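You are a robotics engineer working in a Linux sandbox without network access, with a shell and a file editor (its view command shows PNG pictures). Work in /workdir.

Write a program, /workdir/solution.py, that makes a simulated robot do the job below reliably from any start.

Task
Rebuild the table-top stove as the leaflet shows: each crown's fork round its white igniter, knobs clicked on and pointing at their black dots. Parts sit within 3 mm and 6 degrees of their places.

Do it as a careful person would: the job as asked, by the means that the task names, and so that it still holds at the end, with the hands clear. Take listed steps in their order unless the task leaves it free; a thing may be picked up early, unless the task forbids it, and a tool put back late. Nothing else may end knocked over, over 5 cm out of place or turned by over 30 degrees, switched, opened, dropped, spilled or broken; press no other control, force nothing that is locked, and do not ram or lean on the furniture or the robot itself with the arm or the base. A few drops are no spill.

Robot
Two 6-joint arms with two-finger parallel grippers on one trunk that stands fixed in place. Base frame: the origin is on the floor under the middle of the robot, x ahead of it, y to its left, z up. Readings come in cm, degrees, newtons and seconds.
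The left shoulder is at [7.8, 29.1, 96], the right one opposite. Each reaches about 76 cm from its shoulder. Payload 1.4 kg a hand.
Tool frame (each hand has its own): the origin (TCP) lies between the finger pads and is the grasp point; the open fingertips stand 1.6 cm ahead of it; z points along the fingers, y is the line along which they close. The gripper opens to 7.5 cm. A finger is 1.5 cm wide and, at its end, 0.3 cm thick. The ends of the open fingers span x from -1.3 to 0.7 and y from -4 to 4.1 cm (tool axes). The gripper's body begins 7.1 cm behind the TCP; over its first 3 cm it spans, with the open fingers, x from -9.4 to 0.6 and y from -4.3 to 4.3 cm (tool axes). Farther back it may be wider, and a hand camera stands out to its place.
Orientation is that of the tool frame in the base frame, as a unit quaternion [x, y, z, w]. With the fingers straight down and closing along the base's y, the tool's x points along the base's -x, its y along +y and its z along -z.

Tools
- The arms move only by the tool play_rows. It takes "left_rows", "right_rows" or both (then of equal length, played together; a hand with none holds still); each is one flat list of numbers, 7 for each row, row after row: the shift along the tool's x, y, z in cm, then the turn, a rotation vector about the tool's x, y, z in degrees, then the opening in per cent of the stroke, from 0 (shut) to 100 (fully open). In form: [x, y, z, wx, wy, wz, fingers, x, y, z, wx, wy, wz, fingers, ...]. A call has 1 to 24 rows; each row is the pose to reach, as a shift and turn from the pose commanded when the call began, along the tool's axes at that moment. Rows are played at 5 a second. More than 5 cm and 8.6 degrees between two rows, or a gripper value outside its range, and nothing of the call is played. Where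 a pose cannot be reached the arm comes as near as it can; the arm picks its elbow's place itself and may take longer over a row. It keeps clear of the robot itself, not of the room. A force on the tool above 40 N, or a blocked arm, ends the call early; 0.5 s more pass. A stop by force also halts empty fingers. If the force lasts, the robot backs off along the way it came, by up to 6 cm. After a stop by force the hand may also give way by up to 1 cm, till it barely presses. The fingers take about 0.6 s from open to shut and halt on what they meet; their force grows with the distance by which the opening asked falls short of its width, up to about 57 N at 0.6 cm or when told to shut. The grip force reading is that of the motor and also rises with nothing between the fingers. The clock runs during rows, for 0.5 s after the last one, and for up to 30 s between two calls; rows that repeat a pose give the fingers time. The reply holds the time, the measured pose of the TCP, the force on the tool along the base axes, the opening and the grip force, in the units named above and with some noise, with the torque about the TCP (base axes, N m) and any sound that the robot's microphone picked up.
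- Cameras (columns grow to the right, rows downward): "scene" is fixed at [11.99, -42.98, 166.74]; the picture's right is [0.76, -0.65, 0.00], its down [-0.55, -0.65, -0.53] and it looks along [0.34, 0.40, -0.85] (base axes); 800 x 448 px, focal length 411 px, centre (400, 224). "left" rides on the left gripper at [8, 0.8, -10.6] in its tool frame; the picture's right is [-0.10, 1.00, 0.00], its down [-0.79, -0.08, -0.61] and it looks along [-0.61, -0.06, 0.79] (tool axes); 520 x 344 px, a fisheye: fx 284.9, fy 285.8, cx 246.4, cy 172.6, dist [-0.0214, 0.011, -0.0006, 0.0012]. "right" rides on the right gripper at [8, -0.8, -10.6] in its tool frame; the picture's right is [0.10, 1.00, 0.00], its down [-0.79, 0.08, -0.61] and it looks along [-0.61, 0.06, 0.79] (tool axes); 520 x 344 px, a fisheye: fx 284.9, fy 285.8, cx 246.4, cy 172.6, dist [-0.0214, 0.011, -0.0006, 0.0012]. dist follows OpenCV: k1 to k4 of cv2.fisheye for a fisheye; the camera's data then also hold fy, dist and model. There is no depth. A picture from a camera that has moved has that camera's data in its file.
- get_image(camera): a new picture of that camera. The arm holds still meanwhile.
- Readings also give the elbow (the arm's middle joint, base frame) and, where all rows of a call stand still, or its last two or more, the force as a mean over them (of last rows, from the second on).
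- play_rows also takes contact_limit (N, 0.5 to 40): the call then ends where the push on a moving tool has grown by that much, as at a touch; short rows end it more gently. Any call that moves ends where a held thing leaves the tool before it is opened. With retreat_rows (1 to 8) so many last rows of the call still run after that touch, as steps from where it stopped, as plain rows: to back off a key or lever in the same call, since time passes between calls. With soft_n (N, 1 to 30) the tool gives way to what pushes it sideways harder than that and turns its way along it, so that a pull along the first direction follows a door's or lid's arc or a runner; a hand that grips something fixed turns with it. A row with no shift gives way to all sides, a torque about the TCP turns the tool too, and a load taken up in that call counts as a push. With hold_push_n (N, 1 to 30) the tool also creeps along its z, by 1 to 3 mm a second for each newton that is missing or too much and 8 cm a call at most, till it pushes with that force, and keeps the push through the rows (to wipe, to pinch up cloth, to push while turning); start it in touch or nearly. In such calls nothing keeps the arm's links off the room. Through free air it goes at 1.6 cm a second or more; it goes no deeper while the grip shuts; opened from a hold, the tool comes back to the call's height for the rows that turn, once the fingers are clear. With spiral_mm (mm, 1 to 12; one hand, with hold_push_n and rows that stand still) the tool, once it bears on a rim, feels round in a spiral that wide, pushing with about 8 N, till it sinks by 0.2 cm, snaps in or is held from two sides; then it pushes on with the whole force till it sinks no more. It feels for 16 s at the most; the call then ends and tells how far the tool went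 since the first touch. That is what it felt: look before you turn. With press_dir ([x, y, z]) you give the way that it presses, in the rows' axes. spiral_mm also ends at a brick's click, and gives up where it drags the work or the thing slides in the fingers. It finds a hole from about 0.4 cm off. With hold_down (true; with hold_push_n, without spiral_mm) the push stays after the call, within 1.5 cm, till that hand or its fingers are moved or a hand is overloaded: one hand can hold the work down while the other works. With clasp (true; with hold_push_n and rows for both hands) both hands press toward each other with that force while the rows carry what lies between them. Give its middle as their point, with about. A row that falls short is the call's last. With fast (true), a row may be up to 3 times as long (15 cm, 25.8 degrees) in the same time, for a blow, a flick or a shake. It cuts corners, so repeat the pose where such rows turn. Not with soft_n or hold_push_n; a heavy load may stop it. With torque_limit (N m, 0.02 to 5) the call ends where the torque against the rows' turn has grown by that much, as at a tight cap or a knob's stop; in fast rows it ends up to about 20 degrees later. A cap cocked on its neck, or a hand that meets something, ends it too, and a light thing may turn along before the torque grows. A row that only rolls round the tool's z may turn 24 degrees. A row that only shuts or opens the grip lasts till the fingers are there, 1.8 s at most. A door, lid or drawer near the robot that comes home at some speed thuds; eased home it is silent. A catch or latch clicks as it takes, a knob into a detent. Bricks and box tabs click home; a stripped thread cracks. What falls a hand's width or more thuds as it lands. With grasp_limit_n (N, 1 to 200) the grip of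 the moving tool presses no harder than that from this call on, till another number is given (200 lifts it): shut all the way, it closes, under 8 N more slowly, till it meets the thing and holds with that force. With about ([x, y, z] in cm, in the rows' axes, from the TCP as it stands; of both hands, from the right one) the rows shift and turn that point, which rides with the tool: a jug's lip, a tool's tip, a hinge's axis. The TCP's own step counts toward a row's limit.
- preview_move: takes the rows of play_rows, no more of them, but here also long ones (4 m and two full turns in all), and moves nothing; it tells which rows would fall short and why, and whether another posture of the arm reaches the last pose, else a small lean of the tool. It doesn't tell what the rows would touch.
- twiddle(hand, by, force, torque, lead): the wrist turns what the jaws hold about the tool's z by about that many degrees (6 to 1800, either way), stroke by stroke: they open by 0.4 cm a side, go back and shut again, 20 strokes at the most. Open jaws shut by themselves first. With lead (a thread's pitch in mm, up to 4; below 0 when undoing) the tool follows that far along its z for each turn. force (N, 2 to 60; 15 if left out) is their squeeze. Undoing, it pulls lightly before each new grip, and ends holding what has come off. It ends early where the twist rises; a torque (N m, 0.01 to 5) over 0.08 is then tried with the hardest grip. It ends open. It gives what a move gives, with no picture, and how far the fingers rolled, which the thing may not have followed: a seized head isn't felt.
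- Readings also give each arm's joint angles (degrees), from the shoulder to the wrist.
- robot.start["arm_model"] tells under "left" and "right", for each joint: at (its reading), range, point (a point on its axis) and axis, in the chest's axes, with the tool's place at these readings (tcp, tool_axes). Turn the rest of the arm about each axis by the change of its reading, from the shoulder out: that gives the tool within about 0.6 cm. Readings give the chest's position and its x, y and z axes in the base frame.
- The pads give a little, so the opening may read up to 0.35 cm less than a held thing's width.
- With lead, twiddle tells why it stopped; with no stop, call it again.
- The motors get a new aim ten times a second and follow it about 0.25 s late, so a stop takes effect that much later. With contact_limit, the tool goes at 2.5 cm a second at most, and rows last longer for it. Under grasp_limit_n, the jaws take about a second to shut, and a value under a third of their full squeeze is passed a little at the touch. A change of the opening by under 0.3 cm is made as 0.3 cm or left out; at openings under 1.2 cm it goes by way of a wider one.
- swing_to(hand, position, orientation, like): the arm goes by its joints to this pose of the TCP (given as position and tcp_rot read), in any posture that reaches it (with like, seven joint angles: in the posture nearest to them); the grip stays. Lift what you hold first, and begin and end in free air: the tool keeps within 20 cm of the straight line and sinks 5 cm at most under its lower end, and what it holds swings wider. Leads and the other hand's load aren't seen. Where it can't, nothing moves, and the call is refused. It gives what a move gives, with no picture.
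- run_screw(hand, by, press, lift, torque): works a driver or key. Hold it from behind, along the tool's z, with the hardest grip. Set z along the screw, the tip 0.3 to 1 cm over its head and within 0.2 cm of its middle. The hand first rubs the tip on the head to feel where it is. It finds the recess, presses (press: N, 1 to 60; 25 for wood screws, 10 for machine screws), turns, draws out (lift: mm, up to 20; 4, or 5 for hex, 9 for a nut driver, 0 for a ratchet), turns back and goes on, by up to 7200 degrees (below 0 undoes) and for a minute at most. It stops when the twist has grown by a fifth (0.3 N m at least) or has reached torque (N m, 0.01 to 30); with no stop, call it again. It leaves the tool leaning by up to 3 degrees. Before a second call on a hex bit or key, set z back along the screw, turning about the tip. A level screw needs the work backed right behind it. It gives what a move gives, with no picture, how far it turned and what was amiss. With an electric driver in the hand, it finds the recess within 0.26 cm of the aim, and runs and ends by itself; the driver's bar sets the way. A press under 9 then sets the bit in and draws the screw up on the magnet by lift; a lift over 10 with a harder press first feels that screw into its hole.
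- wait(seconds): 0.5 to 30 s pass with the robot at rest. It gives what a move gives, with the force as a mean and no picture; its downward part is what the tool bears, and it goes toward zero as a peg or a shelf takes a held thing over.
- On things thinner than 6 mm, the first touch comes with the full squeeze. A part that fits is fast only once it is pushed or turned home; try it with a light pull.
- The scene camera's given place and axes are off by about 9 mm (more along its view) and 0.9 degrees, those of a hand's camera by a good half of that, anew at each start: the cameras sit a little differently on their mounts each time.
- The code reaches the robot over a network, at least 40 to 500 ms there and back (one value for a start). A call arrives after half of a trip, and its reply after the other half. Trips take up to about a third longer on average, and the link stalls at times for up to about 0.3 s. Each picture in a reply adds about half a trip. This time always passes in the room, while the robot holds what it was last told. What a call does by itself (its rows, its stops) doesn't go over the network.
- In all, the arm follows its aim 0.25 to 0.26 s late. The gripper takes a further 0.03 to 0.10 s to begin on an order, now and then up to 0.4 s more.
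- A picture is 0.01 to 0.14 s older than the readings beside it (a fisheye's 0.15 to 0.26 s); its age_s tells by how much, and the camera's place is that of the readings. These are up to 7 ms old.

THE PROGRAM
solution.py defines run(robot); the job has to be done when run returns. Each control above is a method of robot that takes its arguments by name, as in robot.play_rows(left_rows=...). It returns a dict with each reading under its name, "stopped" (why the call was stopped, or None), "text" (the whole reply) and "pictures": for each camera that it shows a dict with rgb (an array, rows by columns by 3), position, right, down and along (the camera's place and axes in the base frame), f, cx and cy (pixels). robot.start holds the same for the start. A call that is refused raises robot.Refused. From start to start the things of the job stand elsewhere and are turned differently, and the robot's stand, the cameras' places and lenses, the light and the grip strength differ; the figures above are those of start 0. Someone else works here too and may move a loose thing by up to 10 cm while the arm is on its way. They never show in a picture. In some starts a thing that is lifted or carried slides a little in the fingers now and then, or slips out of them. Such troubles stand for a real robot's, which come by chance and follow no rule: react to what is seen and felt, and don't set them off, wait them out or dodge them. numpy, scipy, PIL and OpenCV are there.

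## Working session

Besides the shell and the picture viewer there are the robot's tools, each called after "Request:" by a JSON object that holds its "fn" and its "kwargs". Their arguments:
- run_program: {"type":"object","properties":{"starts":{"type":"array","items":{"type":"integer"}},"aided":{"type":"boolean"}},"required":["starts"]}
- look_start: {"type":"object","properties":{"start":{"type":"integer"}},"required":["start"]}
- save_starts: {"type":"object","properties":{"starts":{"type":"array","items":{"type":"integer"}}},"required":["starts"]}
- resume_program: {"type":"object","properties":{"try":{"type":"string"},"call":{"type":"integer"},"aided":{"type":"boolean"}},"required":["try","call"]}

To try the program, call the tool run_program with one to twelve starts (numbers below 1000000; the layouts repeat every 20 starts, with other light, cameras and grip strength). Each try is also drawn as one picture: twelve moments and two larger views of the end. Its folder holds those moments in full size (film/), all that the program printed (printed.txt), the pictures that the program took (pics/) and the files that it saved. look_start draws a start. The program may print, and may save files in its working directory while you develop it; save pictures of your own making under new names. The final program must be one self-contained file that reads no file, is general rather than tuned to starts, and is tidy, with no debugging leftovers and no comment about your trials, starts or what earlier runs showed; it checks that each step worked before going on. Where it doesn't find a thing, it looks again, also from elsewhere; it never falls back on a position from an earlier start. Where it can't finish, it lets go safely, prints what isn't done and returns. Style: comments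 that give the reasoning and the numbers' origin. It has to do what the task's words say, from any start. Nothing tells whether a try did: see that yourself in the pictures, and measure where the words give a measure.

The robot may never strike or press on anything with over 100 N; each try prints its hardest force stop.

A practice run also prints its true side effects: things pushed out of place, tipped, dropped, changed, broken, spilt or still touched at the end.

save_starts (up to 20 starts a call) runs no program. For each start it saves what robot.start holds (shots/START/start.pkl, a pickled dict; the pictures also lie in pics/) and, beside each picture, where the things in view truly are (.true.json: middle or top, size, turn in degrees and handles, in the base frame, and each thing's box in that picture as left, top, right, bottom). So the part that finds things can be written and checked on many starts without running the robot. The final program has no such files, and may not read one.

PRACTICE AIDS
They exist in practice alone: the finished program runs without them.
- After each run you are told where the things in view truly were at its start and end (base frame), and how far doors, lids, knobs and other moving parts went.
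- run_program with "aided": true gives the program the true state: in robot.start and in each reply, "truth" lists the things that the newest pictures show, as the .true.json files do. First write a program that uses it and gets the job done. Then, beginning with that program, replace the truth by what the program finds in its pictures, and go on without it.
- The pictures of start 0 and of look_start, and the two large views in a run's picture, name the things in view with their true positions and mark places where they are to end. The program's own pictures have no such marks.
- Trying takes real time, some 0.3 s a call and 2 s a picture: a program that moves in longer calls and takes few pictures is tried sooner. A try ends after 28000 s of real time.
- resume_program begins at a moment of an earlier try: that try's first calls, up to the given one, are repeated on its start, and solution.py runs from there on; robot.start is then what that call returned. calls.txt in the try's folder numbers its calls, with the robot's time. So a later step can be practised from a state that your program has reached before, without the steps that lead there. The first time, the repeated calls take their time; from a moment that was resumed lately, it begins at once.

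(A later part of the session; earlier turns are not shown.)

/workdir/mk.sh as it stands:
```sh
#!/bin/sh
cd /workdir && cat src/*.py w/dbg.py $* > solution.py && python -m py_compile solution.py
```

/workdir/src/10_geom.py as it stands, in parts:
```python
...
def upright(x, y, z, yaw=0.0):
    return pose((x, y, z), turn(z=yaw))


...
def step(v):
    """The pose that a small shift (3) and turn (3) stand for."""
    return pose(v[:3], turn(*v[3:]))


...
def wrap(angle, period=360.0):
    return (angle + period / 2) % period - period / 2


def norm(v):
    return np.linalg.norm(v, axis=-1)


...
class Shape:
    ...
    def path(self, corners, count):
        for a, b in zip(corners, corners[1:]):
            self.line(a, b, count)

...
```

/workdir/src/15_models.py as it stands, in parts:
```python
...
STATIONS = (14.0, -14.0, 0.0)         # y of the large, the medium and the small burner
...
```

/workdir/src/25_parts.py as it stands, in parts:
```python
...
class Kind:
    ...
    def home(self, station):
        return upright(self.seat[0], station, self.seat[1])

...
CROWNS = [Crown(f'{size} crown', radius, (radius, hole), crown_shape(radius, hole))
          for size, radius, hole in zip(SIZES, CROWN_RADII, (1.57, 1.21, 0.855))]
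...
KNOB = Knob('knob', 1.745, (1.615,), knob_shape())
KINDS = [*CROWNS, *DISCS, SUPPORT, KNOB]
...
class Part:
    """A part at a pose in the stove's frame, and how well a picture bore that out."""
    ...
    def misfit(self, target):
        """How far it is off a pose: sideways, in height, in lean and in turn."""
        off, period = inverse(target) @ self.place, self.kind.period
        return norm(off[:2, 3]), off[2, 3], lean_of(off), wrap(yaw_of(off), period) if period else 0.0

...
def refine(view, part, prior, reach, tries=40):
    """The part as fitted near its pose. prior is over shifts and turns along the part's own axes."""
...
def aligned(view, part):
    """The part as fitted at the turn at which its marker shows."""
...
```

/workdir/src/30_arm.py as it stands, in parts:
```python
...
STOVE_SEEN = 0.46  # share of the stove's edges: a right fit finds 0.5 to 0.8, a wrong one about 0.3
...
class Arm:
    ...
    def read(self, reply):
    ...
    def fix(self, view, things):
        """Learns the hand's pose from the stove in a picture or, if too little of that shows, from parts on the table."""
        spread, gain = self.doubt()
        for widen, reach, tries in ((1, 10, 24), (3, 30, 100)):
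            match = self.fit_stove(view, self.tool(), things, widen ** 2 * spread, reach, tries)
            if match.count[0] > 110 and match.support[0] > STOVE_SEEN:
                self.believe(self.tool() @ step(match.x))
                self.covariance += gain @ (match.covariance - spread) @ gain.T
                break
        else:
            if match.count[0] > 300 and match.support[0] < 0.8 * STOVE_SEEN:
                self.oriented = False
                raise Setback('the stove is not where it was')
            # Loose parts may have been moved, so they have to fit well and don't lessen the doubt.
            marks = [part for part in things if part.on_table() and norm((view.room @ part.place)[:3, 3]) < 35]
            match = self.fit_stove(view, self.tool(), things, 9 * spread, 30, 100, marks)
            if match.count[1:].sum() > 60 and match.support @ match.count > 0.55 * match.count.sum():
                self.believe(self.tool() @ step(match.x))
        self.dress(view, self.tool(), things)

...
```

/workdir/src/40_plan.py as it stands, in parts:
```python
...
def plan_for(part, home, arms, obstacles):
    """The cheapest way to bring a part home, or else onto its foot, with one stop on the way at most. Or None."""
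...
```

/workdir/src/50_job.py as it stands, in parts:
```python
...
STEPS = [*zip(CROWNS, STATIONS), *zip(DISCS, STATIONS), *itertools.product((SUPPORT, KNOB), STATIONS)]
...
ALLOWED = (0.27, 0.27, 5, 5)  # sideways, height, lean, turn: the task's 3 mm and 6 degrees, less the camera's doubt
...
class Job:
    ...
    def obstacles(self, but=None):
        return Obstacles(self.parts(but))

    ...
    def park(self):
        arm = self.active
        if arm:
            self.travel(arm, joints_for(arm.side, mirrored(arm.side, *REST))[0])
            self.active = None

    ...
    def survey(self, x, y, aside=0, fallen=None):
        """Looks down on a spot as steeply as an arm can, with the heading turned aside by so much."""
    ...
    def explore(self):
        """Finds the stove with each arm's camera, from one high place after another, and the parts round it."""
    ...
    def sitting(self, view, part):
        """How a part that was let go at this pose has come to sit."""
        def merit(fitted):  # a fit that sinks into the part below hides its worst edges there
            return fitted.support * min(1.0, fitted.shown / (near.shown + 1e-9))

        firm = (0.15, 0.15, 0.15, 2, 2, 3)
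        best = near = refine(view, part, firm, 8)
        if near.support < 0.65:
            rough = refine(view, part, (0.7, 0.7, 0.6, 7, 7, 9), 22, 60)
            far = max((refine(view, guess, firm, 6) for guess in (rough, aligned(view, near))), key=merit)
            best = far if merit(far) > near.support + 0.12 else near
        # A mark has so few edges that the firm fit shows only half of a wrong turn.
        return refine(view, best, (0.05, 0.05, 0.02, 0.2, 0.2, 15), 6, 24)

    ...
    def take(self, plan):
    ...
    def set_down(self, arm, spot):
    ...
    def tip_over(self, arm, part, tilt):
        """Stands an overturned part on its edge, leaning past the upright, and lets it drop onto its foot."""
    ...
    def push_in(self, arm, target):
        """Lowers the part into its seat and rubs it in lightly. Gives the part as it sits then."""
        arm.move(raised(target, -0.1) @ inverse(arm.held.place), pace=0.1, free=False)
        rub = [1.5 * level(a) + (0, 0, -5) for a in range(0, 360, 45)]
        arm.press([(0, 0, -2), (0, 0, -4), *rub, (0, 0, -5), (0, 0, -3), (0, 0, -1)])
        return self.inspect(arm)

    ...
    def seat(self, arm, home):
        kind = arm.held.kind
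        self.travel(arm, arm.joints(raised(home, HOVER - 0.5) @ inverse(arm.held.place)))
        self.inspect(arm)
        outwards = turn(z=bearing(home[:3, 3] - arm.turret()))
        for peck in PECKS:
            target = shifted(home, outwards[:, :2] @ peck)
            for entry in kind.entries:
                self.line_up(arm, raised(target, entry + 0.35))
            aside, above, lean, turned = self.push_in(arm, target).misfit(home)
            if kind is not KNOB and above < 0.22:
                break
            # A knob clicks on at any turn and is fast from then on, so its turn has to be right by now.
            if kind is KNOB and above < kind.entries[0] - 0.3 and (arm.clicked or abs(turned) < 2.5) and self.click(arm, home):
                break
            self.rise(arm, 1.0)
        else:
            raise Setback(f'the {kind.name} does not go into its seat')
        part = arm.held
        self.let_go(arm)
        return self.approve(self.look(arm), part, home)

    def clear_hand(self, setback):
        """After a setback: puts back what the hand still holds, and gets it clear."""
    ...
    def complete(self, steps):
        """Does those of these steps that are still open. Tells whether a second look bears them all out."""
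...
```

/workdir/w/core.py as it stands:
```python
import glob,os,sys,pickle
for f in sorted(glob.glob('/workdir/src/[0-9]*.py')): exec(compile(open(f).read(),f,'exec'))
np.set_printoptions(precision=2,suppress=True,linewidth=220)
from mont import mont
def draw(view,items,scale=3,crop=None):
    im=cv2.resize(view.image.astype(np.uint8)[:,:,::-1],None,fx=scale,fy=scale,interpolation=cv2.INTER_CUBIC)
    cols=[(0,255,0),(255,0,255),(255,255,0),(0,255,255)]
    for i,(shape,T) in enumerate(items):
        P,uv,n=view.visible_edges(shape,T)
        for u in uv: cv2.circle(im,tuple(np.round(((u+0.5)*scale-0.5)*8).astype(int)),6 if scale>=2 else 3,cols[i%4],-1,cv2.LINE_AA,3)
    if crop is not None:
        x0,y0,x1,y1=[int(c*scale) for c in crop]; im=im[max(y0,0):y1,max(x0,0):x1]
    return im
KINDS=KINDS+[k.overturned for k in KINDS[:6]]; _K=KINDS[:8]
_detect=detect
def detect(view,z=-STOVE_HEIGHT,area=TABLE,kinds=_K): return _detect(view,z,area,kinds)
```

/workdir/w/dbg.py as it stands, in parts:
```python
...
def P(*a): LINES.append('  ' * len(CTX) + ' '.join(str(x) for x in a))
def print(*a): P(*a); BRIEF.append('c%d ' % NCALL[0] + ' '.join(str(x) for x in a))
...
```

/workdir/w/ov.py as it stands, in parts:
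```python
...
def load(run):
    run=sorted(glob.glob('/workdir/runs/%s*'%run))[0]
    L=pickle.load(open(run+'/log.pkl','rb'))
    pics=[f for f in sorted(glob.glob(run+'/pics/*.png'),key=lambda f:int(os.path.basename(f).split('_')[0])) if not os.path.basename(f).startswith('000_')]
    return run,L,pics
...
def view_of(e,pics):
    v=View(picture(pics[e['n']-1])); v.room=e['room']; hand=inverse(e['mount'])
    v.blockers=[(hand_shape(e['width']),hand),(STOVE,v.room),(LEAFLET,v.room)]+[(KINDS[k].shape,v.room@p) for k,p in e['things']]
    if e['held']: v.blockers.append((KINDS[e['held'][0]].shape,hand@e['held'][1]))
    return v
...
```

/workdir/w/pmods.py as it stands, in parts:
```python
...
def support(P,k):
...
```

```bash
cd /workdir && cat w/dbg.py; echo ------; cat w/t57.py; echo ------; cat w/t60.py; echo -----; cat w/x_resume.py; echo -----; cat w/x5.py; echo ----; cat w/x3.py
```

```text
# ---- development logging (not part of the final program) ----
import pickle, time, traceback, functools, builtins
SPENT = {}; LOG = []; CALLS = []; CTX = []; NPIC = [0]; NCALL = [0]; LAST = {}; LINES = []; BRIEF = []
ALLK = KINDS + [k.overturned for k in KINDS[:6]]
np.set_printoptions(precision=2, suppress=True, linewidth=200)
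def P(*a): LINES.append('  ' * len(CTX) + ' '.join(str(x) for x in a))
def print(*a): P(*a); BRIEF.append('c%d ' % NCALL[0] + ' '.join(str(x) for x in a))
def _wrap(cls, name, before=None, after=None, nest=False):
    f = getattr(cls, name, None)
    if f is None: return
    def g(*a, **k):
        if before: before(*a, **k)
        if nest: CTX.append(name)
        try: r = f(*a, **k)
        finally:
            if nest: CTX.pop()
        if after: after(r, *a, **k)
        return r
    setattr(cls, name, g)
class Spy:
    def __init__(s, robot): s._r = robot; s.start = robot.start; s.Refused = robot.Refused
    def __getattr__(s, n):
        f = getattr(s._r, n)
        def g(**k):
            t0 = time.time(); r = f(**k); NCALL[0] += 1; SPENT[n] = SPENT.get(n, 0) + time.time() - t0
            if n == 'get_image': NPIC[0] += 1
            if 'time' in r: LAST['r'] = r
            if 'truth' in r: LAST['truth'] = r['truth']
            for line in r.get('text', '').split('\n'):
                if 'heard' in line.lower(): (P if 'snap' in line else print)('SOUND', line[:160])
                if 'out of reach' in line: print('SHORT', line[55:200])
            if r.get('stopped'): print('STOP', r['stopped'][11:].replace('the ', ''))
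            return r
        return g
_wrap(Arm, 'fit_stove', after=lambda r, *a: LAST.update(m=r, marks='') if len(a) < 8 else LAST.update(marks=' marks %.2f/%d d%.2f' % (r.support @ r.count / max(1, r.count.sum()), r.count[1:].sum(), norm(r.x[:3]))))
_wrap(Arm, 'play', after=lambda r, arm, path: CALLS.append(dict(call=NCALL[0], hand=arm.name, ctx=list(CTX), q=arm.q, aim=arm.aim, tool=arm.tool(), width=arm.width, force=LAST['r'][arm.name + '_ft_force'], rows=len(path))))
def _fix(r, arm, view, things):
    m = LAST['m']; r = m.count[0] > 110 and m.support[0] > STOVE_SEEN
    LOG.append(dict(n=NPIC[0], call=NCALL[0], hand=arm.name, ctx=list(CTX), room=view.room, mount=arm.mount, width=arm.width, tool=arm.tool(), q=arm.q, aim=arm.aim,
        things=[(ALLK.index(p.kind), p.place) for p in things], held=arm.held and (ALLK.index(arm.held.kind), arm.held.place), truth=LAST.get('truth'), fixed=r, sup=m.support[0], cnt=m.count[0], u=arm.unknowns.copy()))
    LAST['fix'] = '#%d c%d fix%s %.2f/%d d%.2f' % (NPIC[0], NCALL[0], '' if r else ' NO', m.support[0], m.count[0], norm(m.x[:3])) + LAST['marks']
    if not arm.held: P(LAST['fix'])
_wrap(Arm, 'fix', after=_fix)
def _load(r, arm, view, *a):
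    T = arm.tool() @ arm.held.place; LOG[-1]['held'] = (ALLK.index(arm.held.kind), arm.held.place); LOG[-1]['taken'] = LAST['taken']
    P(LAST['fix'], 'load%s %.2f' % ('' if r else ' NO', arm.held.support), 'SLID' if arm.taken is not LAST['taken'] else '', unstep(inverse(arm.held.place) @ LAST['taken']).round(1), 'at', T[:3, 3], 'lean %.1f yaw %.1f w %.2f' % (lean_of(T), yaw_of(T), arm.width))
_wrap(Arm, 'fit_load', before=lambda arm, v: LAST.update(taken=arm.taken), after=_load)
def _scan(r, job, view, *a):
    LOG[-1]['found'] = [(ALLK.index(p.kind), p.place) for p in job.loose]; P('loose', len(job.loose), ' '.join('%s(%.0f,%.0f%s)' % (''.join(w[0] for w in p.kind.name.split()), *p.place[:2, 3], '^' if p.place[2, 3] > -2 else '') for p in job.loose))
_wrap(Job, 'scan', after=_scan)
_wrap(Job, 'close_up', after=lambda r, job, view, part: (LOG[-1].update(found=[(ALLK.index(part.kind), part.place)]), P('close', part.place[:3, 3], '%.1f' % yaw_of(part.place), 'miss', (part.place @ LAST['plan'].taking - job.active.tool())[:3, 3])))
def _sit(r, job, view, part):
    LOG[-1].update(found=[(ALLK.index(r.kind), r.place)] + (LOG[-1]['found'] if 'home' in LOG[-1] else []), home=part.place); P('SITS', r.kind.name, '%.2f' % r.support, np.round(r.misfit(part.place), 2))
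_wrap(Job, 'sitting', after=_sit)
_wrap(Job, 'take', nest=True, before=lambda job, p: (LAST.update(plan=p), P('TAKE', p.part.kind.name, p.arm.name, p.part.place[:3, 3], 'tilt %d head %d cost %.1f' % (180 - lean_of(p.holding), bearing(-(p.part.place @ p.taking)[:3, 0]), p.cost), 'final' if p.final else p.target[:2, 3], 'c%d' % NCALL[0])))
for n in ('review', 'tip_over', 'seat', 'set_down', 'clear_hand', 'survey', 'explore', 'click', 'push_in', 'lower', 'let_go'): _wrap(Job, n, nest=True, before=(lambda n: lambda *a, **k: P(n, 'c%d' % NCALL[0], np.round(a[1:4], 0) if n == 'survey' else ''))(n))
_wrap(Arm, 'press', after=lambda r, arm, f: P('press %.0f' % -f[-1][2], (arm.tool() @ arm.held.place)[:3, 3] if arm.held else '', LAST['r'].get(arm.name + '_mean force', LAST['r'][arm.name + '_ft_force'])))
def _pic(r, arm):
    d = unstep(inverse(forward(arm.side, LAST['q0'])) @ forward(arm.side, arm.q)); LAST.setdefault('creep', []).append(d)
_wrap(Arm, 'picture', before=lambda arm: LAST.update(q0=arm.q), after=_pic)
def _way(c, job, arm, q):
    ob = job.obstacles(); tools = np.array([arm.tool(c(s)) for s in np.linspace(0, 1, 41)]); room = ob.round_hand(tools, arm.width)
    if arm.held: room = np.minimum(room, ob.round_load(arm.held, tools))
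    X = tools[:, :3, 3]; far = np.minimum(norm(X[:, :2] - X[0, :2]), norm(X[:, :2] - X[-1, :2])) > 3.5
    if far.any() and room[far].min() < 1.5 or room.min() < min(room[0], room[-1], 1.5) - 0.4: P('TIGHT way %.1f ends %.1f %.1f' % (room.min(), room[0], room[-1]), X[0].round(), X[-1].round(), 'at', X[room.argmin()].round())
_wrap(Job, 'way', after=_way)
_run = run
def run(robot):
    t0 = time.time()
    try: _run(Spy(robot))
    except Exception: print(traceback.format_exc())
    finally:
        pickle.dump(dict(log=LOG, calls=CALLS, creep=LAST.get('creep'), truth=robot.start.get('truth')), open('log.pkl', 'wb'))
        open('log.txt', 'w').write('\n'.join(LINES) + '\n')
        builtins.print(' | '.join(b.replace('Setback: the ', '')[:60] for b in BRIEF if 'did not get there' not in b)[:700]); builtins.print('calls', NCALL[0], 'pics', NPIC[0], 'robot time', LAST['r']['time'], 'real %.0f' % (time.time() - t0))
------
# seated-part check replay for all kinds, and tool-space lags
from ov import *
import collections
res=collections.defaultdict(list); lags=[]
for r in sorted(glob.glob('/workdir/runs/02[2-3]*')):
    L=pickle.load(open(r+'/log.pkl','rb')); pics=[f for f in sorted(glob.glob(r+'/pics/*.png'),key=lambda f:int(os.path.basename(f).split('_')[0])) if not os.path.basename(f).startswith('000_')]
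    for c in L['calls']:
        if c['ctx'][-1:] in (['survey'],['take'],['seat']): lags.append(norm((jacobian(1 if c['hand']=='left' else -1,c['q'])@(c['aim']-c['q'])).reshape(2,3)))
    for e in L['log']:
        if 'home' not in e: continue
        for k,pl in e['found']:
            kind=KINDS[k]; y=min(STATIONS,key=lambda y:abs(y-pl[1,3])); home=kind.home(y)@upright(0,0,0,90*round(yaw_of(pl)/90) if kind is SUPPORT else 0)
            st=[t for t in e['truth'] if t['name']=='table-top stove'][0]; W=upright(*st['centre'][:2],78.75,st['yaw']+90)@home
            c=[t for t in e['truth'] if kind.name.split()[-1] in t['name'] and norm(np.array(t['centre'][:2])-W[:2,3])<1.5]
            true=wrap(c[0]['yaw']-st['yaw'],kind.period) if c and kind.period else 0
            e2=dict(e); e2['things']=[t for t in e['things'] if not (t[0]==k and norm(t[1][:3,3]-home[:3,3])<1)]; v=view_of(e2,pics)
            for d in (-8,0,8) if kind.period else (0,):
                p=Job.sitting(None,v,Part(kind,home@upright(0,0,0,d))); m=p.misfit(home)
                res[kind.name.split()[-1],d].append((*m[:3],m[3]-true,p.support))
for k,x in sorted(res.items()): x=np.array(x); print(k,len(x),'mean',x.mean(0),'sd',x.std(0),'max',np.abs(x[:,:4]).max(0),'min sup %.2f'%x[:,4].min())
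lags=np.array(lags); print(np.percentile(lags,[50,99,100],axis=0))
------
from ov import *
rows=[]
for r,n in (('025_start9',13),('023_start9',159),('023_start9',138)):
    run,L,pics=load(r); e=[e for e in L['log'] if e['n']==n][-1]; home=KNOB.home(14)
    e2=dict(e); e2['things']=[t for t in e['things'] if not (t[0]==7 and t[1][1,3]>7)]; v=view_of(e2,pics)
    p=Job.sitting(None,v,Part(KNOB,home)); eye=inverse(v.room)[:3,3]-home[:3,3]
    print(r,n,np.round(p.misfit(home),2),p.support,eye,[(t['yaw']) for t in e['truth'] if 'knob' in t['name']], [round(Job.sitting(None,v,Part(KNOB,home@upright(0,0,0,d))).misfit(home)[3],1) for d in (-8,-5,5)])
    u=v.pixels(carry(v.room@home,(0.3,0,1.8))); box=np.round((u[0]-42,u[1]-36,u[0]+42,u[1]+36))
    rows.append(np.hstack([draw(v,it,5,box)[::-1,::-1] for it in ([],[(p.shape,v.room@p.place),(STOVE,v.room)],[(p.shape,v.room@p.place@upright(0,0,0,-5-yaw_of(p.place)))])]))
cv2.imwrite('a.png',np.vstack(rows))
-----

# ---- resume helper ----
def fresh(robot):
    robot = Spy(robot); start = dict(robot.wait(seconds=0.5)); NPIC[0] -= 2
    start['pictures'] = {n: robot.get_image(camera=n)['pictures'][n] for n in ('left', 'right')}; NPIC[0] += 2
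    robot.start = start
    return robot
def _run(robot):
    robot = fresh(robot._r)
    job = Job(robot)
    for kind, station in STEPS[:DONE]: job.seated[kind, station] = Part(kind, kind.home(station))
    ACTION(job)
-----
DONE = 12
ALLOWED = (0.27, 0.27, 5, 3)
def ACTION(job):
    job.explore()
    any(job.complete(STEPS) for _ in range(4))
    job.park()
----

def _run(robot):
    job = Job(robot); job.explore()
    done = []
    for kind, angle in ((CROWNS[0], 125), (CROWNS[2], 125), (DISCS[2], 112), (KNOB, 90), (KNOB, 125)):
        for _ in range(3):
            try:
                kind.tipping = angle
                fake = copy.copy(kind); fake.proper = None
                cands = [p for p in job.loose if p.kind is kind and p not in done]
                plans = [(plan_for(Part(fake, p.place), None if 0 else kind.home(0), job.arms, job.obstacles(p)), p) for p in cands]
                plans = [x for x in plans if x[0]]
                if not plans: print('no plan', kind.name); break
                plan, p = min(plans, key=lambda x: x[0].cost); plan.part = p
                job.take(plan)
                if not plan.final: job.set_down(plan.arm, plan.target); continue
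                job.tip_over(plan.arm, p, plan.tilt); xy = job.last_seen[kind]
                job.survey(*xy); job.survey(*xy, 35)
                print('MESSED', kind.name, xy, [(t['name'][:14], t['centre'], t['tilt']) for t in LAST['truth'] if t['tilt'] > 5 and 'leaf' not in t['name']][-1:])
                break
            except Setback as s: job.clear_hand(s)
        del kind.tipping
    job.park()
```

```bash
cd /workdir/w && cat ov.py | head -60; cat > t61.py <<'EOF'
# seated knob estimator variants
from ov import *
import collections
def v0(v,part): return Job.sitting(None,v,part)
def v1(v,part): return refine(v,part,(0.12,0.12,0.05,0.3,0.3,15),8,40)
def v2(v,part):
    p=refine(v,part,(0.15,0.15,0.15,0.3,0.3,3),8,40)
    return refine(v,p,(0.05,0.05,0.02,0.2,0.2,15),6,24)
def v3(v,part):
    p=refine(v,part,(0.15,0.15,0.08,0.7,0.7,3),8,40)
    return refine(v,p,(0.05,0.05,0.02,0.2,0.2,15),6,24)
res=collections.defaultdict(list)
for r in sorted(glob.glob('/workdir/runs/02[2-5]*')):
    if not os.path.exists(r+'/log.pkl'): continue
    L=pickle.load(open(r+'/log.pkl','rb')); pics=[f for f in sorted(glob.glob(r+'/pics/*.png'),key=lambda f:int(os.path.basename(f).split('_')[0])) if not os.path.basename(f).startswith('000_')]
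    try: run,L,pics=load(os.path.basename(r))
    except Exception as ex: print(ex); continue
    for e in L['log']:
        if 'home' not in e: continue
        for k,pl in e['found']:
            kind=KINDS[k]
            if kind is not KNOB: continue
            y=min(STATIONS,key=lambda y:abs(y-pl[1,3])); home=kind.home(y)
            st=[t for t in e['truth'] if t['name']=='table-top stove'][0]; W=upright(*st['centre'][:2],78.75,st['yaw']+90)@home
            c=[t for t in e['truth'] if kind.name.split()[-1] in t['name'] and norm(np.array(t['centre'][:2])-W[:2,3])<1.5]
            if not c: continue
            true=wrap(c[0]['yaw']-st['yaw'],kind.period)
            e2=dict(e); e2['things']=[t for t in e['things'] if not (t[0]==k and norm(t[1][:3,3]-home[:3,3])<1)]; v=view_of(e2,pics)
            for f in (v0,v1,v2,v3):
                for d in (-6,0,6):
                    p=f(v,Part(kind,home@upright(0,0,0,true+d))); m=p.misfit(home)
                    res[f.__name__,d].append((*m[:3],m[3]-true,p.support))
for k,x in sorted(res.items()): x=np.array(x); print(k,len(x),'mean',x.mean(0).round(2),'sd',x.std(0).round(2),'max',np.abs(x[:,:4]).max(0).round(2),'min sup %.2f'%x[:,4].min())
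EOF
cd /workdir && ./mk.sh && cd w && time python t61.py
```

```text
# usage: ov.py RUN n1 n2 ... [-z zoom] [-raw]
from core import *
import json
def load(run):
    run=sorted(glob.glob('/workdir/runs/%s*'%run))[0]
    L=pickle.load(open(run+'/log.pkl','rb'))
    pics=[f for f in sorted(glob.glob(run+'/pics/*.png'),key=lambda f:int(os.path.basename(f).split('_')[0])) if not os.path.basename(f).startswith('000_')]
    return run,L,pics
def picture(f):
    d=json.load(open(f[:-4]+'.json')); d['rgb']=cv2.imread(f)[:,:,::-1].copy(); return d
def view_of(e,pics):
    v=View(picture(pics[e['n']-1])); v.room=e['room']; hand=inverse(e['mount'])
    v.blockers=[(hand_shape(e['width']),hand),(STOVE,v.room),(LEAFLET,v.room)]+[(KINDS[k].shape,v.room@p) for k,p in e['things']]
    if e['held']: v.blockers.append((KINDS[e['held'][0]].shape,hand@e['held'][1]))
    return v
if __name__=='__main__':
    a=sys.argv[1:]; raw='-raw' in a; z=float(a[a.index('-z')+1]) if '-z' in a else 0
    ns=[int(x) for x in a[1:(a.index('-z') if '-z' in a else None)] if x[0]!='-']
    run,L,pics=load(a[0]); ims=[]
    for n in ns:
        e=[e for e in L['log'] if e['n']==n][-1]; v=view_of(e,pics); hand=inverse(e['mount'])
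        items=[(STOVE,v.room)]+([(KINDS[e['held'][0]].shape,hand@e['held'][1])] if e['held'] else [])+[(KINDS[k].shape,v.room@p) for k,p in e.get('found',[])]
        if z:
            u=v.pixels(carry(hand,(0.3,0,1.0))); w,h=int(380/z),int(250/z); u=np.round(u)
            im=draw(v,[] if raw else items,z,(u[0]-w,u[1]-h,u[0]+w,u[1]+h))
        else: im=draw(v,[] if raw else items,1.5)
        im=np.ascontiguousarray(im[::-1,::-1]); cv2.putText(im,'#%d'%n,(5,20),0,0.7,(0,255,255),2); ims.append(im)
    H=max(i.shape[0] for i in ims); W=max(i.shape[1] for i in ims); ims=[np.pad(i,((0,H-i.shape[0]),(0,W-i.shape[1]),(0,0))) for i in ims]
    if len(ims)>1 and len(ims)%2: ims.append(0*ims[0])
    cv2.imwrite('/workdir/w/a.png',np.vstack([np.hstack(ims[i:i+2]) for i in range(0,len(ims),2)]))
('v0', -6) 81 mean [ 0.06  0.02  0.73 -0.65  0.84] sd [0.03 0.04 0.5  0.71 0.04] max [0.29 0.15 3.83 3.21] min sup 0.66
('v0', 0) 81 mean [0.05 0.01 0.59 0.05 0.84] sd [0.02 0.04 0.41 0.68 0.04] max [0.14 0.13 2.53 3.48] min sup 0.68
('v0', 6) 81 mean [0.05 0.02 0.81 0.76 0.83] sd [0.02 0.03 0.35 0.82 0.04] max [0.13 0.12 2.31 4.45] min sup 0.66
('v1', -6) 81 mean [ 0.04  0.    0.04 -0.24  0.82] sd [0.01 0.01 0.03 0.67 0.05] max [0.09 0.03 0.17 2.43] min sup 0.61
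('v1', 0) 81 mean [ 0.04  0.    0.04 -0.03  0.82] sd [0.01 0.01 0.03 0.64 0.05] max [0.09 0.03 0.17 2.56] min sup 0.62
('v1', 6) 81 mean [0.04 0.   0.04 0.15 0.82] sd [0.01 0.01 0.03 0.65 0.05] max [0.09 0.03 0.17 2.9 ] min sup 0.62
('v2', -6) 81 mean [ 0.05  0.01  0.06 -0.32  0.83] sd [0.02 0.04 0.04 0.66 0.05] max [0.16 0.13 0.23 2.11] min sup 0.63
('v2', 0) 81 mean [ 0.05  0.01  0.05 -0.02  0.83] sd [0.02 0.03 0.04 0.63 0.05] max [0.15 0.12 0.23 2.41] min sup 0.63
('v2', 6) 81 mean [0.05 0.02 0.07 0.27 0.83] sd [0.02 0.03 0.04 0.67 0.05] max [0.13 0.11 0.21 3.04] min sup 0.64
('v3', -6) 81 mean [ 0.04  0.01  0.22 -0.42  0.83] sd [0.02 0.02 0.13 0.63 0.05] max [0.12 0.06 0.7  2.42] min sup 0.64
('v3', 0) 81 mean [0.04 0.01 0.19 0.   0.83] sd [0.02 0.02 0.13 0.62 0.04] max [0.11 0.06 0.72 2.43] min sup 0.65
('v3', 6) 81 mean [0.04 0.01 0.26 0.39 0.83] sd [0.02 0.02 0.13 0.67 0.04] max [0.1  0.06 0.73 3.2 ] min sup 0.66
real	0m20.800s
user	0m20.761s
sys	0m0.127s
```

```bash
cd /workdir && python - <<'EOF'
import re
p='src/50_job.py'; s=open(p).read()
s=s.replace("firm = (0.15, 0.15, 0.15, 2, 2, 3)\n","firm = (0.15, 0.15, 0.1, 0.7, 0.7, 3)\n")
s=s.replace("""            aside, above, lean, turned = self.push_in(arm, target).misfit(home)
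""","""            _, above, _, turned = self.push_in(arm, target).misfit(home)
""")
open(p,'w').write(s)
p='src/30_arm.py'; s=open(p).read()
s=s.replace("if match.count[0] > 300 and match.support[0] < 0.8 * STOVE_SEEN:","if match.count[0] > 200 and match.support[0] < 0.8 * STOVE_SEEN:")
open(p,'w').write(s)
EOF
./mk.sh && cd w && python t57.py && sed -i "s/^ALLOWED = .*/ALLOWED = (0.27, 0.27, 5, 2)/" x5.py && cd .. && ./mk.sh w/x_resume.py w/x5.py
```

```text
('crown', -8) 78 mean [ 0.03  0.02  0.21 -1.65  0.8 ] sd [0.01 0.01 0.1  3.13 0.06] max [ 0.07  0.05  0.48 10.72] min sup 0.65
('crown', 0) 78 mean [0.03 0.02 0.16 0.11 0.82] sd [0.01 0.01 0.07 0.63 0.05] max [0.07 0.05 0.38 1.72] min sup 0.65
('crown', 8) 78 mean [0.03 0.02 0.19 2.29 0.8 ] sd [0.01 0.01 0.07 3.33 0.06] max [ 0.07  0.04  0.4  10.51] min sup 0.58
('disc', 0) 80 mean [ 0.06 -0.01  0.16  0.    0.74] sd [0.03 0.02 0.11 0.   0.06] max [0.13 0.07 0.61 0.  ] min sup 0.55
('knob', -8) 78 mean [ 0.05  0.01  0.28 -0.53  0.83] sd [0.03 0.03 0.32 0.61 0.04] max [0.31 0.16 2.88 2.26] min sup 0.72
('knob', 0) 78 mean [ 0.04  0.01  0.19 -0.03  0.83] sd [0.02 0.02 0.13 0.57 0.04] max [0.11 0.08 0.73 1.71] min sup 0.65
('knob', 8) 78 mean [0.05 0.01 0.31 0.45 0.83] sd [0.03 0.03 0.3  0.63 0.04] max [0.31 0.17 2.63 2.94] min sup 0.70
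('support', -8) 117 mean [ 0.09 -0.01  0.2  -0.17  0.67] sd [0.04 0.03 0.11 0.39 0.05] max [0.19 0.1  0.5  1.  ] min sup 0.53
('support', 0) 117 mean [ 0.09 -0.01  0.2  -0.16  0.67] sd [0.04 0.03 0.11 0.39 0.05] max [0.2  0.1  0.51 1.  ] min sup 0.53
('support', 8) 117 mean [ 0.09 -0.01  0.2  -0.16  0.67] sd [0.04 0.03 0.11 0.39 0.05] max [0.2  0.11 0.52 1.01] min sup 0.53
[[0.39 0.6 ]
 [3.08 4.67]
 [3.71 5.59]]
```

```bash
cd /workdir/w && cat > t62.py <<'EOF'
# would a grossly wrong turn be noticed by the seated check?
from ov import *
import collections
res=collections.defaultdict(list)
for r in sorted(glob.glob('/workdir/runs/02[2-3]*')):
    run,L,pics=load(os.path.basename(r))
    for e in L['log']:
        if 'home' not in e: continue
        for k,pl in e['found']:
            kind=KINDS[k]
            if kind.period!=360: continue
            y=min(STATIONS,key=lambda y:abs(y-pl[1,3])); home=kind.home(y)
            e2=dict(e); e2['things']=[t for t in e['things'] if not (t[0]==k and norm(t[1][:3,3]-home[:3,3])<1)]; v=view_of(e2,pics)
            for d in (0,20,-20,90,180):
                part=Part(kind,home@upright(0,0,0,d))
                near=refine(v,part,(0.15,0.15,0.1,0.7,0.7,3),8)
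                al=aligned(v,near); far=refine(v,al,(0.15,0.15,0.1,0.7,0.7,3),6)
                res[kind.name.split()[-1],d,'review' in e['ctx']].append((near.support,far.support-near.support,abs(far.misfit(home)[3]),al.turn_seen))
for k,x in sorted(res.items()): x=np.array(x,float); print(k,len(x),'near',np.percentile(x[:,0],[0,50,100]).round(2),'gain',np.percentile(x[:,1],[0,10,50,100]).round(2),'far off>6: %d'%(x[:,2]>6).sum(),'seen %d'%x[:,3].sum(), 'seen&off %d'%((x[:,2]>6)&(x[:,3]>0)).sum())
EOF
python t62.py
```

```text
('crown', -20, False) 39 near [0.56 0.71 0.87] gain [-0.05 -0.03  0.1   0.15] far off>6: 9 seen 39 seen&off 9
('crown', -20, True) 39 near [0.67 0.72 0.79] gain [-0.01  0.07  0.1   0.15] far off>6: 1 seen 39 seen&off 1
('crown', 0, False) 39 near [0.65 0.81 0.89] gain [-0.15 -0.13  0.    0.02] far off>6: 11 seen 38 seen&off 10
('crown', 0, True) 39 near [0.76 0.83 0.9 ] gain [-0.13 -0.    0.    0.01] far off>6: 1 seen 39 seen&off 1
('crown', 20, False) 39 near [0.52 0.71 0.79] gain [-0.1  -0.03  0.11  0.14] far off>6: 10 seen 38 seen&off 9
('crown', 20, True) 39 near [0.65 0.72 0.81] gain [0.01 0.07 0.11 0.15] far off>6: 1 seen 39 seen&off 1
('crown', 90, False) 39 near [0.49 0.66 0.88] gain [-0.2  -0.06  0.13  0.21] far off>6: 11 seen 38 seen&off 10
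('crown', 90, True) 39 near [0.61 0.68 0.78] gain [0.   0.08 0.14 0.19] far off>6: 1 seen 39 seen&off 1
('crown', 180, False) 39 near [0.65 0.84 0.92] gain [-0.2  -0.15 -0.03  0.06] far off>6: 9 seen 38 seen&off 8
('crown', 180, True) 39 near [0.75 0.85 0.91] gain [-0.12 -0.07 -0.02  0.06] far off>6: 1 seen 39 seen&off 1
('knob', -20, False) 39 near [0.51 0.69 0.73] gain [0.12 0.13 0.15 0.19] far off>6: 0 seen 39 seen&off 0
('knob', -20, True) 39 near [0.57 0.69 0.75] gain [0.12 0.13 0.15 0.25] far off>6: 0 seen 39 seen&off 0
('knob', 0, False) 39 near [0.64 0.83 0.87] gain [-0.01  0.    0.01  0.05] far off>6: 0 seen 39 seen&off 0
('knob', 0, True) 39 near [0.78 0.85 0.89] gain [-0.    0.    0.01  0.02] far off>6: 0 seen 39 seen&off 0
('knob', 20, False) 39 near [0.49 0.69 0.73] gain [0.12 0.13 0.15 0.19] far off>6: 1 seen 39 seen&off 1
('knob', 20, True) 39 near [0.55 0.7  0.76] gain [0.12 0.13 0.15 0.28] far off>6: 0 seen 39 seen&off 0
('knob', 90, False) 39 near [0.46 0.67 0.71] gain [0.15 0.16 0.17 0.21] far off>6: 0 seen 39 seen&off 0
('knob', 90, True) 39 near [0.55 0.68 0.79] gain [0.04 0.16 0.18 0.28] far off>6: 0 seen 39 seen&off 0
('knob', 180, False) 39 near [0.47 0.66 0.69] gain [0.15 0.17 0.18 0.22] far off>6: 0 seen 39 seen&off 0
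('knob', 180, True) 39 near [0.57 0.66 0.82] gain [0.01 0.17 0.19 0.23] far off>6: 0 seen 39 seen&off 0
```

Request:
{"fn": "resume_program", "kwargs": {"try": "023_start9", "call": 740, "aided": true}}

```text
start 9: the program ran to its end; ended at 1120 s after 89 calls; force stops 0; side effects: none; picture: runs/026_start9/film.png
truly, at the start (base frame, cm): table-top stove middle [66.1, -12.0, 77.4], turned -91.0 degrees; large burner crown middle [47.2, -1.1, 74.8], turned -155.0 degrees; large burner disc middle [55.0, -41.5, 74.6], turned -66.0 degrees; pan support middle [71.1, 22.5, 76.1], turned -103.0 degrees; small burner crown middle [49.7, -21.7, 74.8], turned 139.0 degrees; small burner disc middle [56.2, -49.8, 74.6], turned 8.0 degrees; pan support middle [72.4, -44.5, 76.1], turned -21.0 degrees; medium burner crown middle [47.9, -11.2, 74.8], turned 178.0 degrees; medium burner disc middle [42.3, -47.3, 74.6], turned 69.0 degrees; pan support middle [51.8, 20.1, 76.1], turned -51.0 degrees; red stove knob middle [49.1, 7.4, 75.2], turned -51.0 degrees; red stove knob middle [42.2, -29.3, 75.2], turned 75.0 degrees; red stove knob middle [49.1, -33.4, 75.2], turned -47.0 degrees
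truly, at the end (base frame, cm): table-top stove middle [66.1, -12.0, 77.4], turned -91.0 degrees; large burner crown middle [68.8, 2.0, 80.2], turned -91.0 degrees; large burner disc middle [69.4, 2.0, 81.0], turned -37.0 degrees; pan support middle [69.2, -12.1, 80.9], turned 178.0 degrees; small burner crown middle [68.6, -12.0, 80.2], turned -92.0 degrees; small burner disc middle [69.2, -12.0, 81.0], turned 68.0 degrees; pan support middle [69.0, -25.9, 80.9], turned -1.0 degrees; medium burner crown middle [68.4, -26.0, 80.2], turned -90.0 degrees; medium burner disc middle [69.0, -26.0, 81.0], turned 114.0 degrees; pan support middle [69.4, 1.9, 80.9], turned -91.0 degrees; red stove knob middle [58.7, 2.1, 80.2], turned -92.0 degrees; red stove knob middle [58.5, -11.9, 80.2], turned -93.0 degrees; red stove knob middle [58.3, -25.9, 80.2], turned -90.0 degrees
c37 knob sits askew. | c55 SOUND heard: pop
calls 89 pics 24 robot time 1120.2 real 202
```

```bash
cd /workdir && grep -v '^ *loose' runs/026_start9/log.txt | sed -n '20,90p' | cut -c1-170
```

```text
review c34 
  survey c34 [ 0. 14.]
    #13 c37 fix 0.71/267 d0.07
  SITS pan support 0.63 [ 0.1   0.01  0.27 -0.45]
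  SITS knob 0.75 [ 0.05  0.    0.5  -2.23]
clear_hand c37 
  Setback: the knob sits askew.
TAKE knob left [-7.63 14.04  0.18] tilt 40 head -47 cost 4.9 final c38
  #14 c41 fix 0.66/277 d0.19
  close [-7.65 14.09  0.21] -3.2 miss [ 0.41  0.14 -4.22]
  #15 c44 fix 0.59/205 d0.29
  close [-7.73 14.18  0.27] -3.3 miss [ 0.03  0.29 -0.13]
  #16 c47 fix 0.63/222 d0.04
  close [-7.72 14.19  0.26] -3.3 miss [-0.06  0.06 -0.01]
  press -4 [-7.66 14.18  0.42] [1.5, -1.0, -4.7]
  press -7 [-7.57 14.13  0.49] [1.1, -0.5, -8.9]
  press -10 [-7.52 14.1   0.54] [1.1, -0.2, -10.0]
  press -13 [-7.47 14.06  0.65] [2.2, -1.4, -13.4]
  press -16 [-7.38 14.08  0.69] [-1.3, -0.8, -15.4]
  press -19 [-7.31 14.03  0.79] [1.5, -1.4, -17.8]
  SOUND heard: pop
  press -22 [ 0.23 10.09 19.61] [2.1, -0.5, 0.9]
seat c56 
  #17 c59 fix 0.69/283 d0.10 load 0.80 SLID [ 0.1 -0.1 -0.  -2.2 -3.2 -0.1] at [-7.6  14.13  4.27] lean 3.4 yaw 0.3 w 3.34
  #18 c63 fix 0.61/240 d0.13 load 0.82  [-0.  -0.   0.  -0.1 -0.2 -0. ] at [-7.83 13.91  1.71] lean 0.4 yaw -0.1 w 3.34
  #19 c68 fix 0.62/244 d0.05 load 0.78  [-0.  -0.  -0.   0.  -0.1 -0. ] at [-7.59 14.1   1.65] lean 0.4 yaw 0.1 w 3.34
  push_in c68 
    SOUND heard: snap
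    press 1 [-7.82 14.27  0.22] [0.6, 0.6, 1.7]
    #20 c72 fix 0.58/194 d0.10 load 0.72  [ 0.   0.  -0.   0.2  0.1  0. ] at [-7.82 14.21  0.28] lean 0.3 yaw 0.2 w 3.34
  click c72 
    press 1 [-7.82 14.2   0.27] [-2.82, 1.79, 3.21]
  let_go c73 
    press 0 [-7.81 14.15  0.36] [0.8, 0.3, 3.5]
  #21 c78 fix 0.60/315 d0.12
  SITS knob 0.74 [ 0.07  0.    0.58 -1.83]
review c78 
  survey c78 [ 0. 14.]
    #22 c81 fix 0.71/270 d0.04
  SITS pan support 0.63 [ 0.11  0.    0.26 -0.39]
  SITS knob 0.74 [ 0.05  0.02  0.35 -0.08]
  survey c81 [0. 0.]
    #23 c84 fix 0.73/174 d0.36
  SITS pan support 0.67 [ 0.05  0.02  0.33 -0.95]
  SITS knob 0.71 [ 0.05  0.04  0.22 -1.02]
  survey c84 [  0. -14.]
    #24 c88 fix 0.68/190 d0.23
  SITS pan support 0.65 [ 0.14 -0.01  0.19  0.14]
  SITS knob 0.85 [0.01 0.02 0.24 0.21]
```

```bash
cd /workdir && python - <<'EOF'
p='src/50_job.py'; s=open(p).read()
a=s.index("        def merit(fitted):"); b=s.index("        # A mark has so few edges")
s=s[:a]+'''        firm = (0.15, 0.15, 0.1, 0.7, 0.7, 3)
        best = near = refine(view, part, firm, 8)
        turned = aligned(view, near)
        if turned.turn_seen and turned.support > near.support + 0.08:
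            best = turned
        if best.support < 0.65:
            far = refine(view, refine(view, part, (0.7, 0.7, 0.6, 7, 7, 9), 22, 60), firm, 6)
            # A fit that sinks into the part below hides its worst edges there, which must not count for it.
            if far.support * min(1.0, far.shown / (near.shown + 1e-9)) > best.support + 0.12:
                best = far
'''+s[b:]
open(p,'w').write(s)
EOF
./mk.sh && cd w && python t57.py | head -10 && cat > t63.py <<'EOF'
# would a wrong seat be noticed? (the model's home is moved instead of the part)
from ov import *
import collections
res=collections.defaultdict(list)
for r in sorted(glob.glob('/workdir/runs/02[2-3]*'))[::2]:
    run,L,pics=load(os.path.basename(r))
    for e in L['log']:
        if 'home' not in e: continue
        for k,pl in e['found']:
            kind=KINDS[k]
            y=min(STATIONS,key=lambda y:abs(y-pl[1,3])); home=kind.home(y)
            e2=dict(e); e2['things']=[t for t in e['things'] if not (t[0]==k and norm(t[1][:3,3]-home[:3,3])<1)]; v=view_of(e2,pics)
            for name,d in (('ok',[0]*6),('yaw20',[0,0,0,0,0,20]),('z.45',[0,0,-.45,0,0,0]),('x.5',[.5,0,0,0,0,0]),('y.5',[0,.5,0,0,0,0]),('lean8',[0,0,-.2,0,8,0])):
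                if name=='yaw20' and not kind.period: continue
                h=home@step(np.array(d,float)); p=Job.sitting(None,v,Part(kind,h))
                res[kind.name.split()[-1],name].append((np.abs(p.misfit(h))>ALLOWED).any() or p.support<0.35)
for kk in ('crown','disc','support','knob'): print(kk,{k[1]:'%d/%d'%(sum(x),len(x)) for k,x in res.items() if k[0]==kk})
EOF
python t63.py
```

```text
('crown', -8) 78 mean [ 0.03  0.02  0.21 -0.65  0.81] sd [0.01 0.01 0.1  2.05 0.05] max [0.07 0.05 0.48 8.  ] min sup 0.65
('crown', 0) 78 mean [0.03 0.02 0.16 0.11 0.82] sd [0.01 0.01 0.07 0.63 0.05] max [0.07 0.05 0.38 1.72] min sup 0.65
('crown', 8) 78 mean [0.03 0.02 0.19 1.86 0.8 ] sd [0.01 0.01 0.08 3.04 0.06] max [ 0.07  0.05  0.44 10.22] min sup 0.58
('disc', 0) 80 mean [ 0.06 -0.01  0.16  0.    0.74] sd [0.03 0.02 0.11 0.   0.06] max [0.13 0.07 0.61 0.  ] min sup 0.55
('knob', -8) 78 mean [ 0.05  0.02  0.28 -0.48  0.83] sd [0.04 0.04 0.32 0.62 0.04] max [0.31 0.16 2.88 2.26] min sup 0.72
('knob', 0) 78 mean [ 0.04  0.01  0.19 -0.03  0.83] sd [0.02 0.02 0.13 0.57 0.04] max [0.11 0.08 0.73 1.71] min sup 0.65
('knob', 8) 78 mean [0.05 0.01 0.31 0.41 0.83] sd [0.04 0.03 0.29 0.65 0.04] max [0.31 0.17 2.63 2.94] min sup 0.70
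('support', -8) 117 mean [ 0.09 -0.01  0.2  -0.17  0.67] sd [0.04 0.03 0.11 0.39 0.05] max [0.19 0.1  0.5  1.  ] min sup 0.53
('support', 0) 117 mean [ 0.09 -0.01  0.2  -0.16  0.67] sd [0.04 0.03 0.11 0.39 0.05] max [0.2  0.1  0.51 1.  ] min sup 0.53
('support', 8) 117 mean [ 0.09 -0.01  0.2  -0.16  0.67] sd [0.04 0.03 0.11 0.39 0.05] max [0.2  0.11 0.52 1.01] min sup 0.53
crown {'ok': '0/42', 'yaw20': '35/42', 'z.45': '37/42', 'x.5': '40/42', 'y.5': '42/42', 'lean8': '36/42'}
disc {'ok': '0/42', 'z.45': '35/42', 'x.5': '34/42', 'y.5': '42/42', 'lean8': '40/42'}
support {'ok': '0/63', 'yaw20': '63/63', 'z.45': '58/63', 'x.5': '63/63', 'y.5': '62/63', 'lean8': '57/63'}
knob {'ok': '0/42', 'yaw20': '42/42', 'z.45': '7/42', 'x.5': '42/42', 'y.5': '42/42', 'lean8': '22/42'}
```

```bash
cd /workdir && cat > w/x6.py <<'EOF'

def _run(robot):
    job = Job(robot); job.explore()
    for kind, angle in ((CROWNS[0], 125), (CROWNS[2], 125)):
        for _ in range(3):
            try:
                kind.tipping = angle
                fake = copy.copy(kind); fake.proper = None
                cands = [p for p in job.loose if p.kind is kind]
                plans = [(plan_for(Part(fake, p.place), kind.home(0), job.arms, job.obstacles(p)), p) for p in cands]
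                plans = [x for x in plans if x[0]]
                if not plans: print('no plan', kind.name); break
                plan, p = min(plans, key=lambda x: x[0].cost); plan.part = p
                job.take(plan)
                if not plan.final: job.set_down(plan.arm, plan.target); continue
                job.tip_over(plan.arm, p, plan.tilt); xy = job.last_seen[kind]
                job.survey(*xy); job.survey(*xy, 35)
                print('MESSED', kind.name, xy)
                P([(t['name'][:14], t['centre'], t['tilt']) for t in LAST['truth'] if t['tilt'] > 5 and 'leaf' not in t['name']])
                break
            except Setback as s: job.clear_hand(s)
        del kind.tipping
    any(job.complete(STEPS[:3]) for _ in range(4))
    job.park()
EOF
./mk.sh w/x6.py
```

```text
(no output)
```

Request:
{"fn": "run_program", "kwargs": {"starts": [3,6], "aided": true}}

```text
start 3: the program ran to its end; ended at 629 s after 328 calls; force stops 0; side effects: none; picture: runs/027_start3/film.png
truly, at the start (base frame, cm): table-top stove middle [60.4, -1.8, 77.4], turned -89.0 degrees; large burner crown middle [42.4, 9.5, 74.8], turned -60.0 degrees; large burner disc middle [51.9, -31.4, 74.6], turned -87.0 degrees; pan support middle [70.6, 28.4, 76.1], turned -1.0 degrees; small burner crown middle [40.0, -7.4, 74.8], turned -81.0 degrees; small burner disc middle [52.7, -41.1, 74.6], turned 74.0 degrees; pan support middle [66.7, -33.6, 76.1], turned 125.0 degrees; medium burner crown middle [41.2, 0.4, 74.8], turned 93.0 degrees; medium burner disc middle [40.3, -36.7, 74.6], turned -139.0 degrees; pan support middle [54.3, 31.9, 76.1], turned -89.0 degrees; red stove knob middle [40.5, 23.7, 75.2], turned -21.0 degrees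; red stove knob middle [40.4, -15.7, 75.2], turned -118.0 degrees; red stove knob middle [44.6, -29.1, 75.2], turned -179.0 degrees
truly, at the end (base frame, cm): table-top stove middle [60.4, -1.8, 77.4], turned -89.0 degrees; large burner crown middle [62.6, 12.2, 80.2], turned -90.0 degrees; large burner disc middle [51.9, -31.4, 74.6], turned -87.0 degrees; pan support middle [70.6, 28.4, 76.1], turned -1.0 degrees; small burner crown middle [62.8, -1.8, 80.2], turned -89.0 degrees; small burner disc middle [52.7, -41.1, 74.6], turned 74.0 degrees; pan support middle [66.7, -33.6, 76.1], turned 125.0 degrees; medium burner crown middle [63.1, -15.8, 80.2], turned -89.0 degrees; medium burner disc middle [40.3, -36.7, 74.6], turned -139.0 degrees; pan support middle [54.3, 31.9, 76.1], turned -89.0 degrees; red stove knob middle [40.5, 23.7, 75.2], turned -21.0 degrees; red stove knob middle [45.9, -16.7, 75.2], turned -119.0 degrees; red stove knob middle [44.6, -29.1, 75.2], turned -179.0 degrees
c45 STOP row 1 (left hand): arm was blocked (forearm on some | c77 MESSED large crown [-18.24  17.65] | c101 MESSED small crown [-15.32  -4.76] | c172 medium crown does not lie as it was seen before. | c177 medium crown does not lie as it was seen before. | c236 overturned small crown does not lie as it was seen befo | c241 overturned small crown does not lie as it was seen befo | c246 overturned small crown does not lie as it was seen befo | c252 overturned small crown does not lie as it was seen befo
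calls 328 pics 72 robot time 628.3 real 592

start 6: the program ran to its end; ended at 979 s after 667 calls; force stops 0; side effects: none; picture: runs/027_start6/film.png
truly, at the start (base frame, cm): table-top stove middle [56.3, -0.7, 77.4], turned -91.0 degrees; large burner crown middle [39.3, 8.0, 74.8], turned 156.0 degrees; large burner disc middle [52.7, -31.7, 74.6], turned -58.0 degrees; pan support middle [66.4, 32.4, 76.1], turned -89.0 degrees; small burner crown middle [33.3, -7.5, 74.8], turned 150.0 degrees; small burner disc middle [35.3, -32.2, 74.6], turned 123.0 degrees; pan support middle [69.6, -33.0, 76.1], turned 37.0 degrees; medium burner crown middle [37.8, -0.7, 74.8], turned 90.0 degrees; medium burner disc middle [42.7, -37.6, 74.6], turned -102.0 degrees; pan support middle [45.5, 34.5, 76.1], turned -177.0 degrees; red stove knob middle [37.7, 19.0, 75.2], turned 77.0 degrees; red stove knob middle [41.6, -6.4, 75.2], turned 179.0 degrees; red stove knob middle [35.1, -25.1, 75.2], turned 163.0 degrees
truly, at the end (base frame, cm): table-top stove middle [56.3, -0.7, 77.4], turned -91.0 degrees; large burner crown middle [58.8, 13.3, 80.2], turned -91.0 degrees; large burner disc middle [52.7, -31.7, 74.6], turned -58.0 degrees; pan support middle [66.4, 32.4, 76.1], turned -89.0 degrees; small burner crown middle [58.7, -1.0, 80.2], turned 112.0 degrees; small burner disc middle [35.3, -32.2, 74.6], turned 123.0 degrees; pan support middle [69.6, -33.0, 76.1], turned 37.0 degrees; medium burner crown middle [58.6, -14.8, 80.2], turned -90.0 degrees; medium burner disc middle [42.7, -37.6, 74.6], turned -102.0 degrees; pan support middle [45.5, 34.5, 76.1], turned -177.0 degrees; red stove knob middle [37.7, 19.0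, 75.2], turned 77.0 degrees; red stove knob middle [41.6, -6.4, 75.2], turned 179.0 degrees; red stove knob middle [35.1, -25.1, 75.2], turned 163.0 degrees
c56 MESSED large crown [-14.9   13.18] | c82 MESSED small crown [-15.28 -11.61] | c201 overturned small crown is not where it was. | c266 small crown sits askew. | c308 small crown cannot be made out in the grip. | c355 small crown sits askew. | c566 small crown does not go into its seat. | c619 small crown sits askew. | c665 small crown sits askew.
calls 667 pics 149 robot time 978.4 real 1189
```

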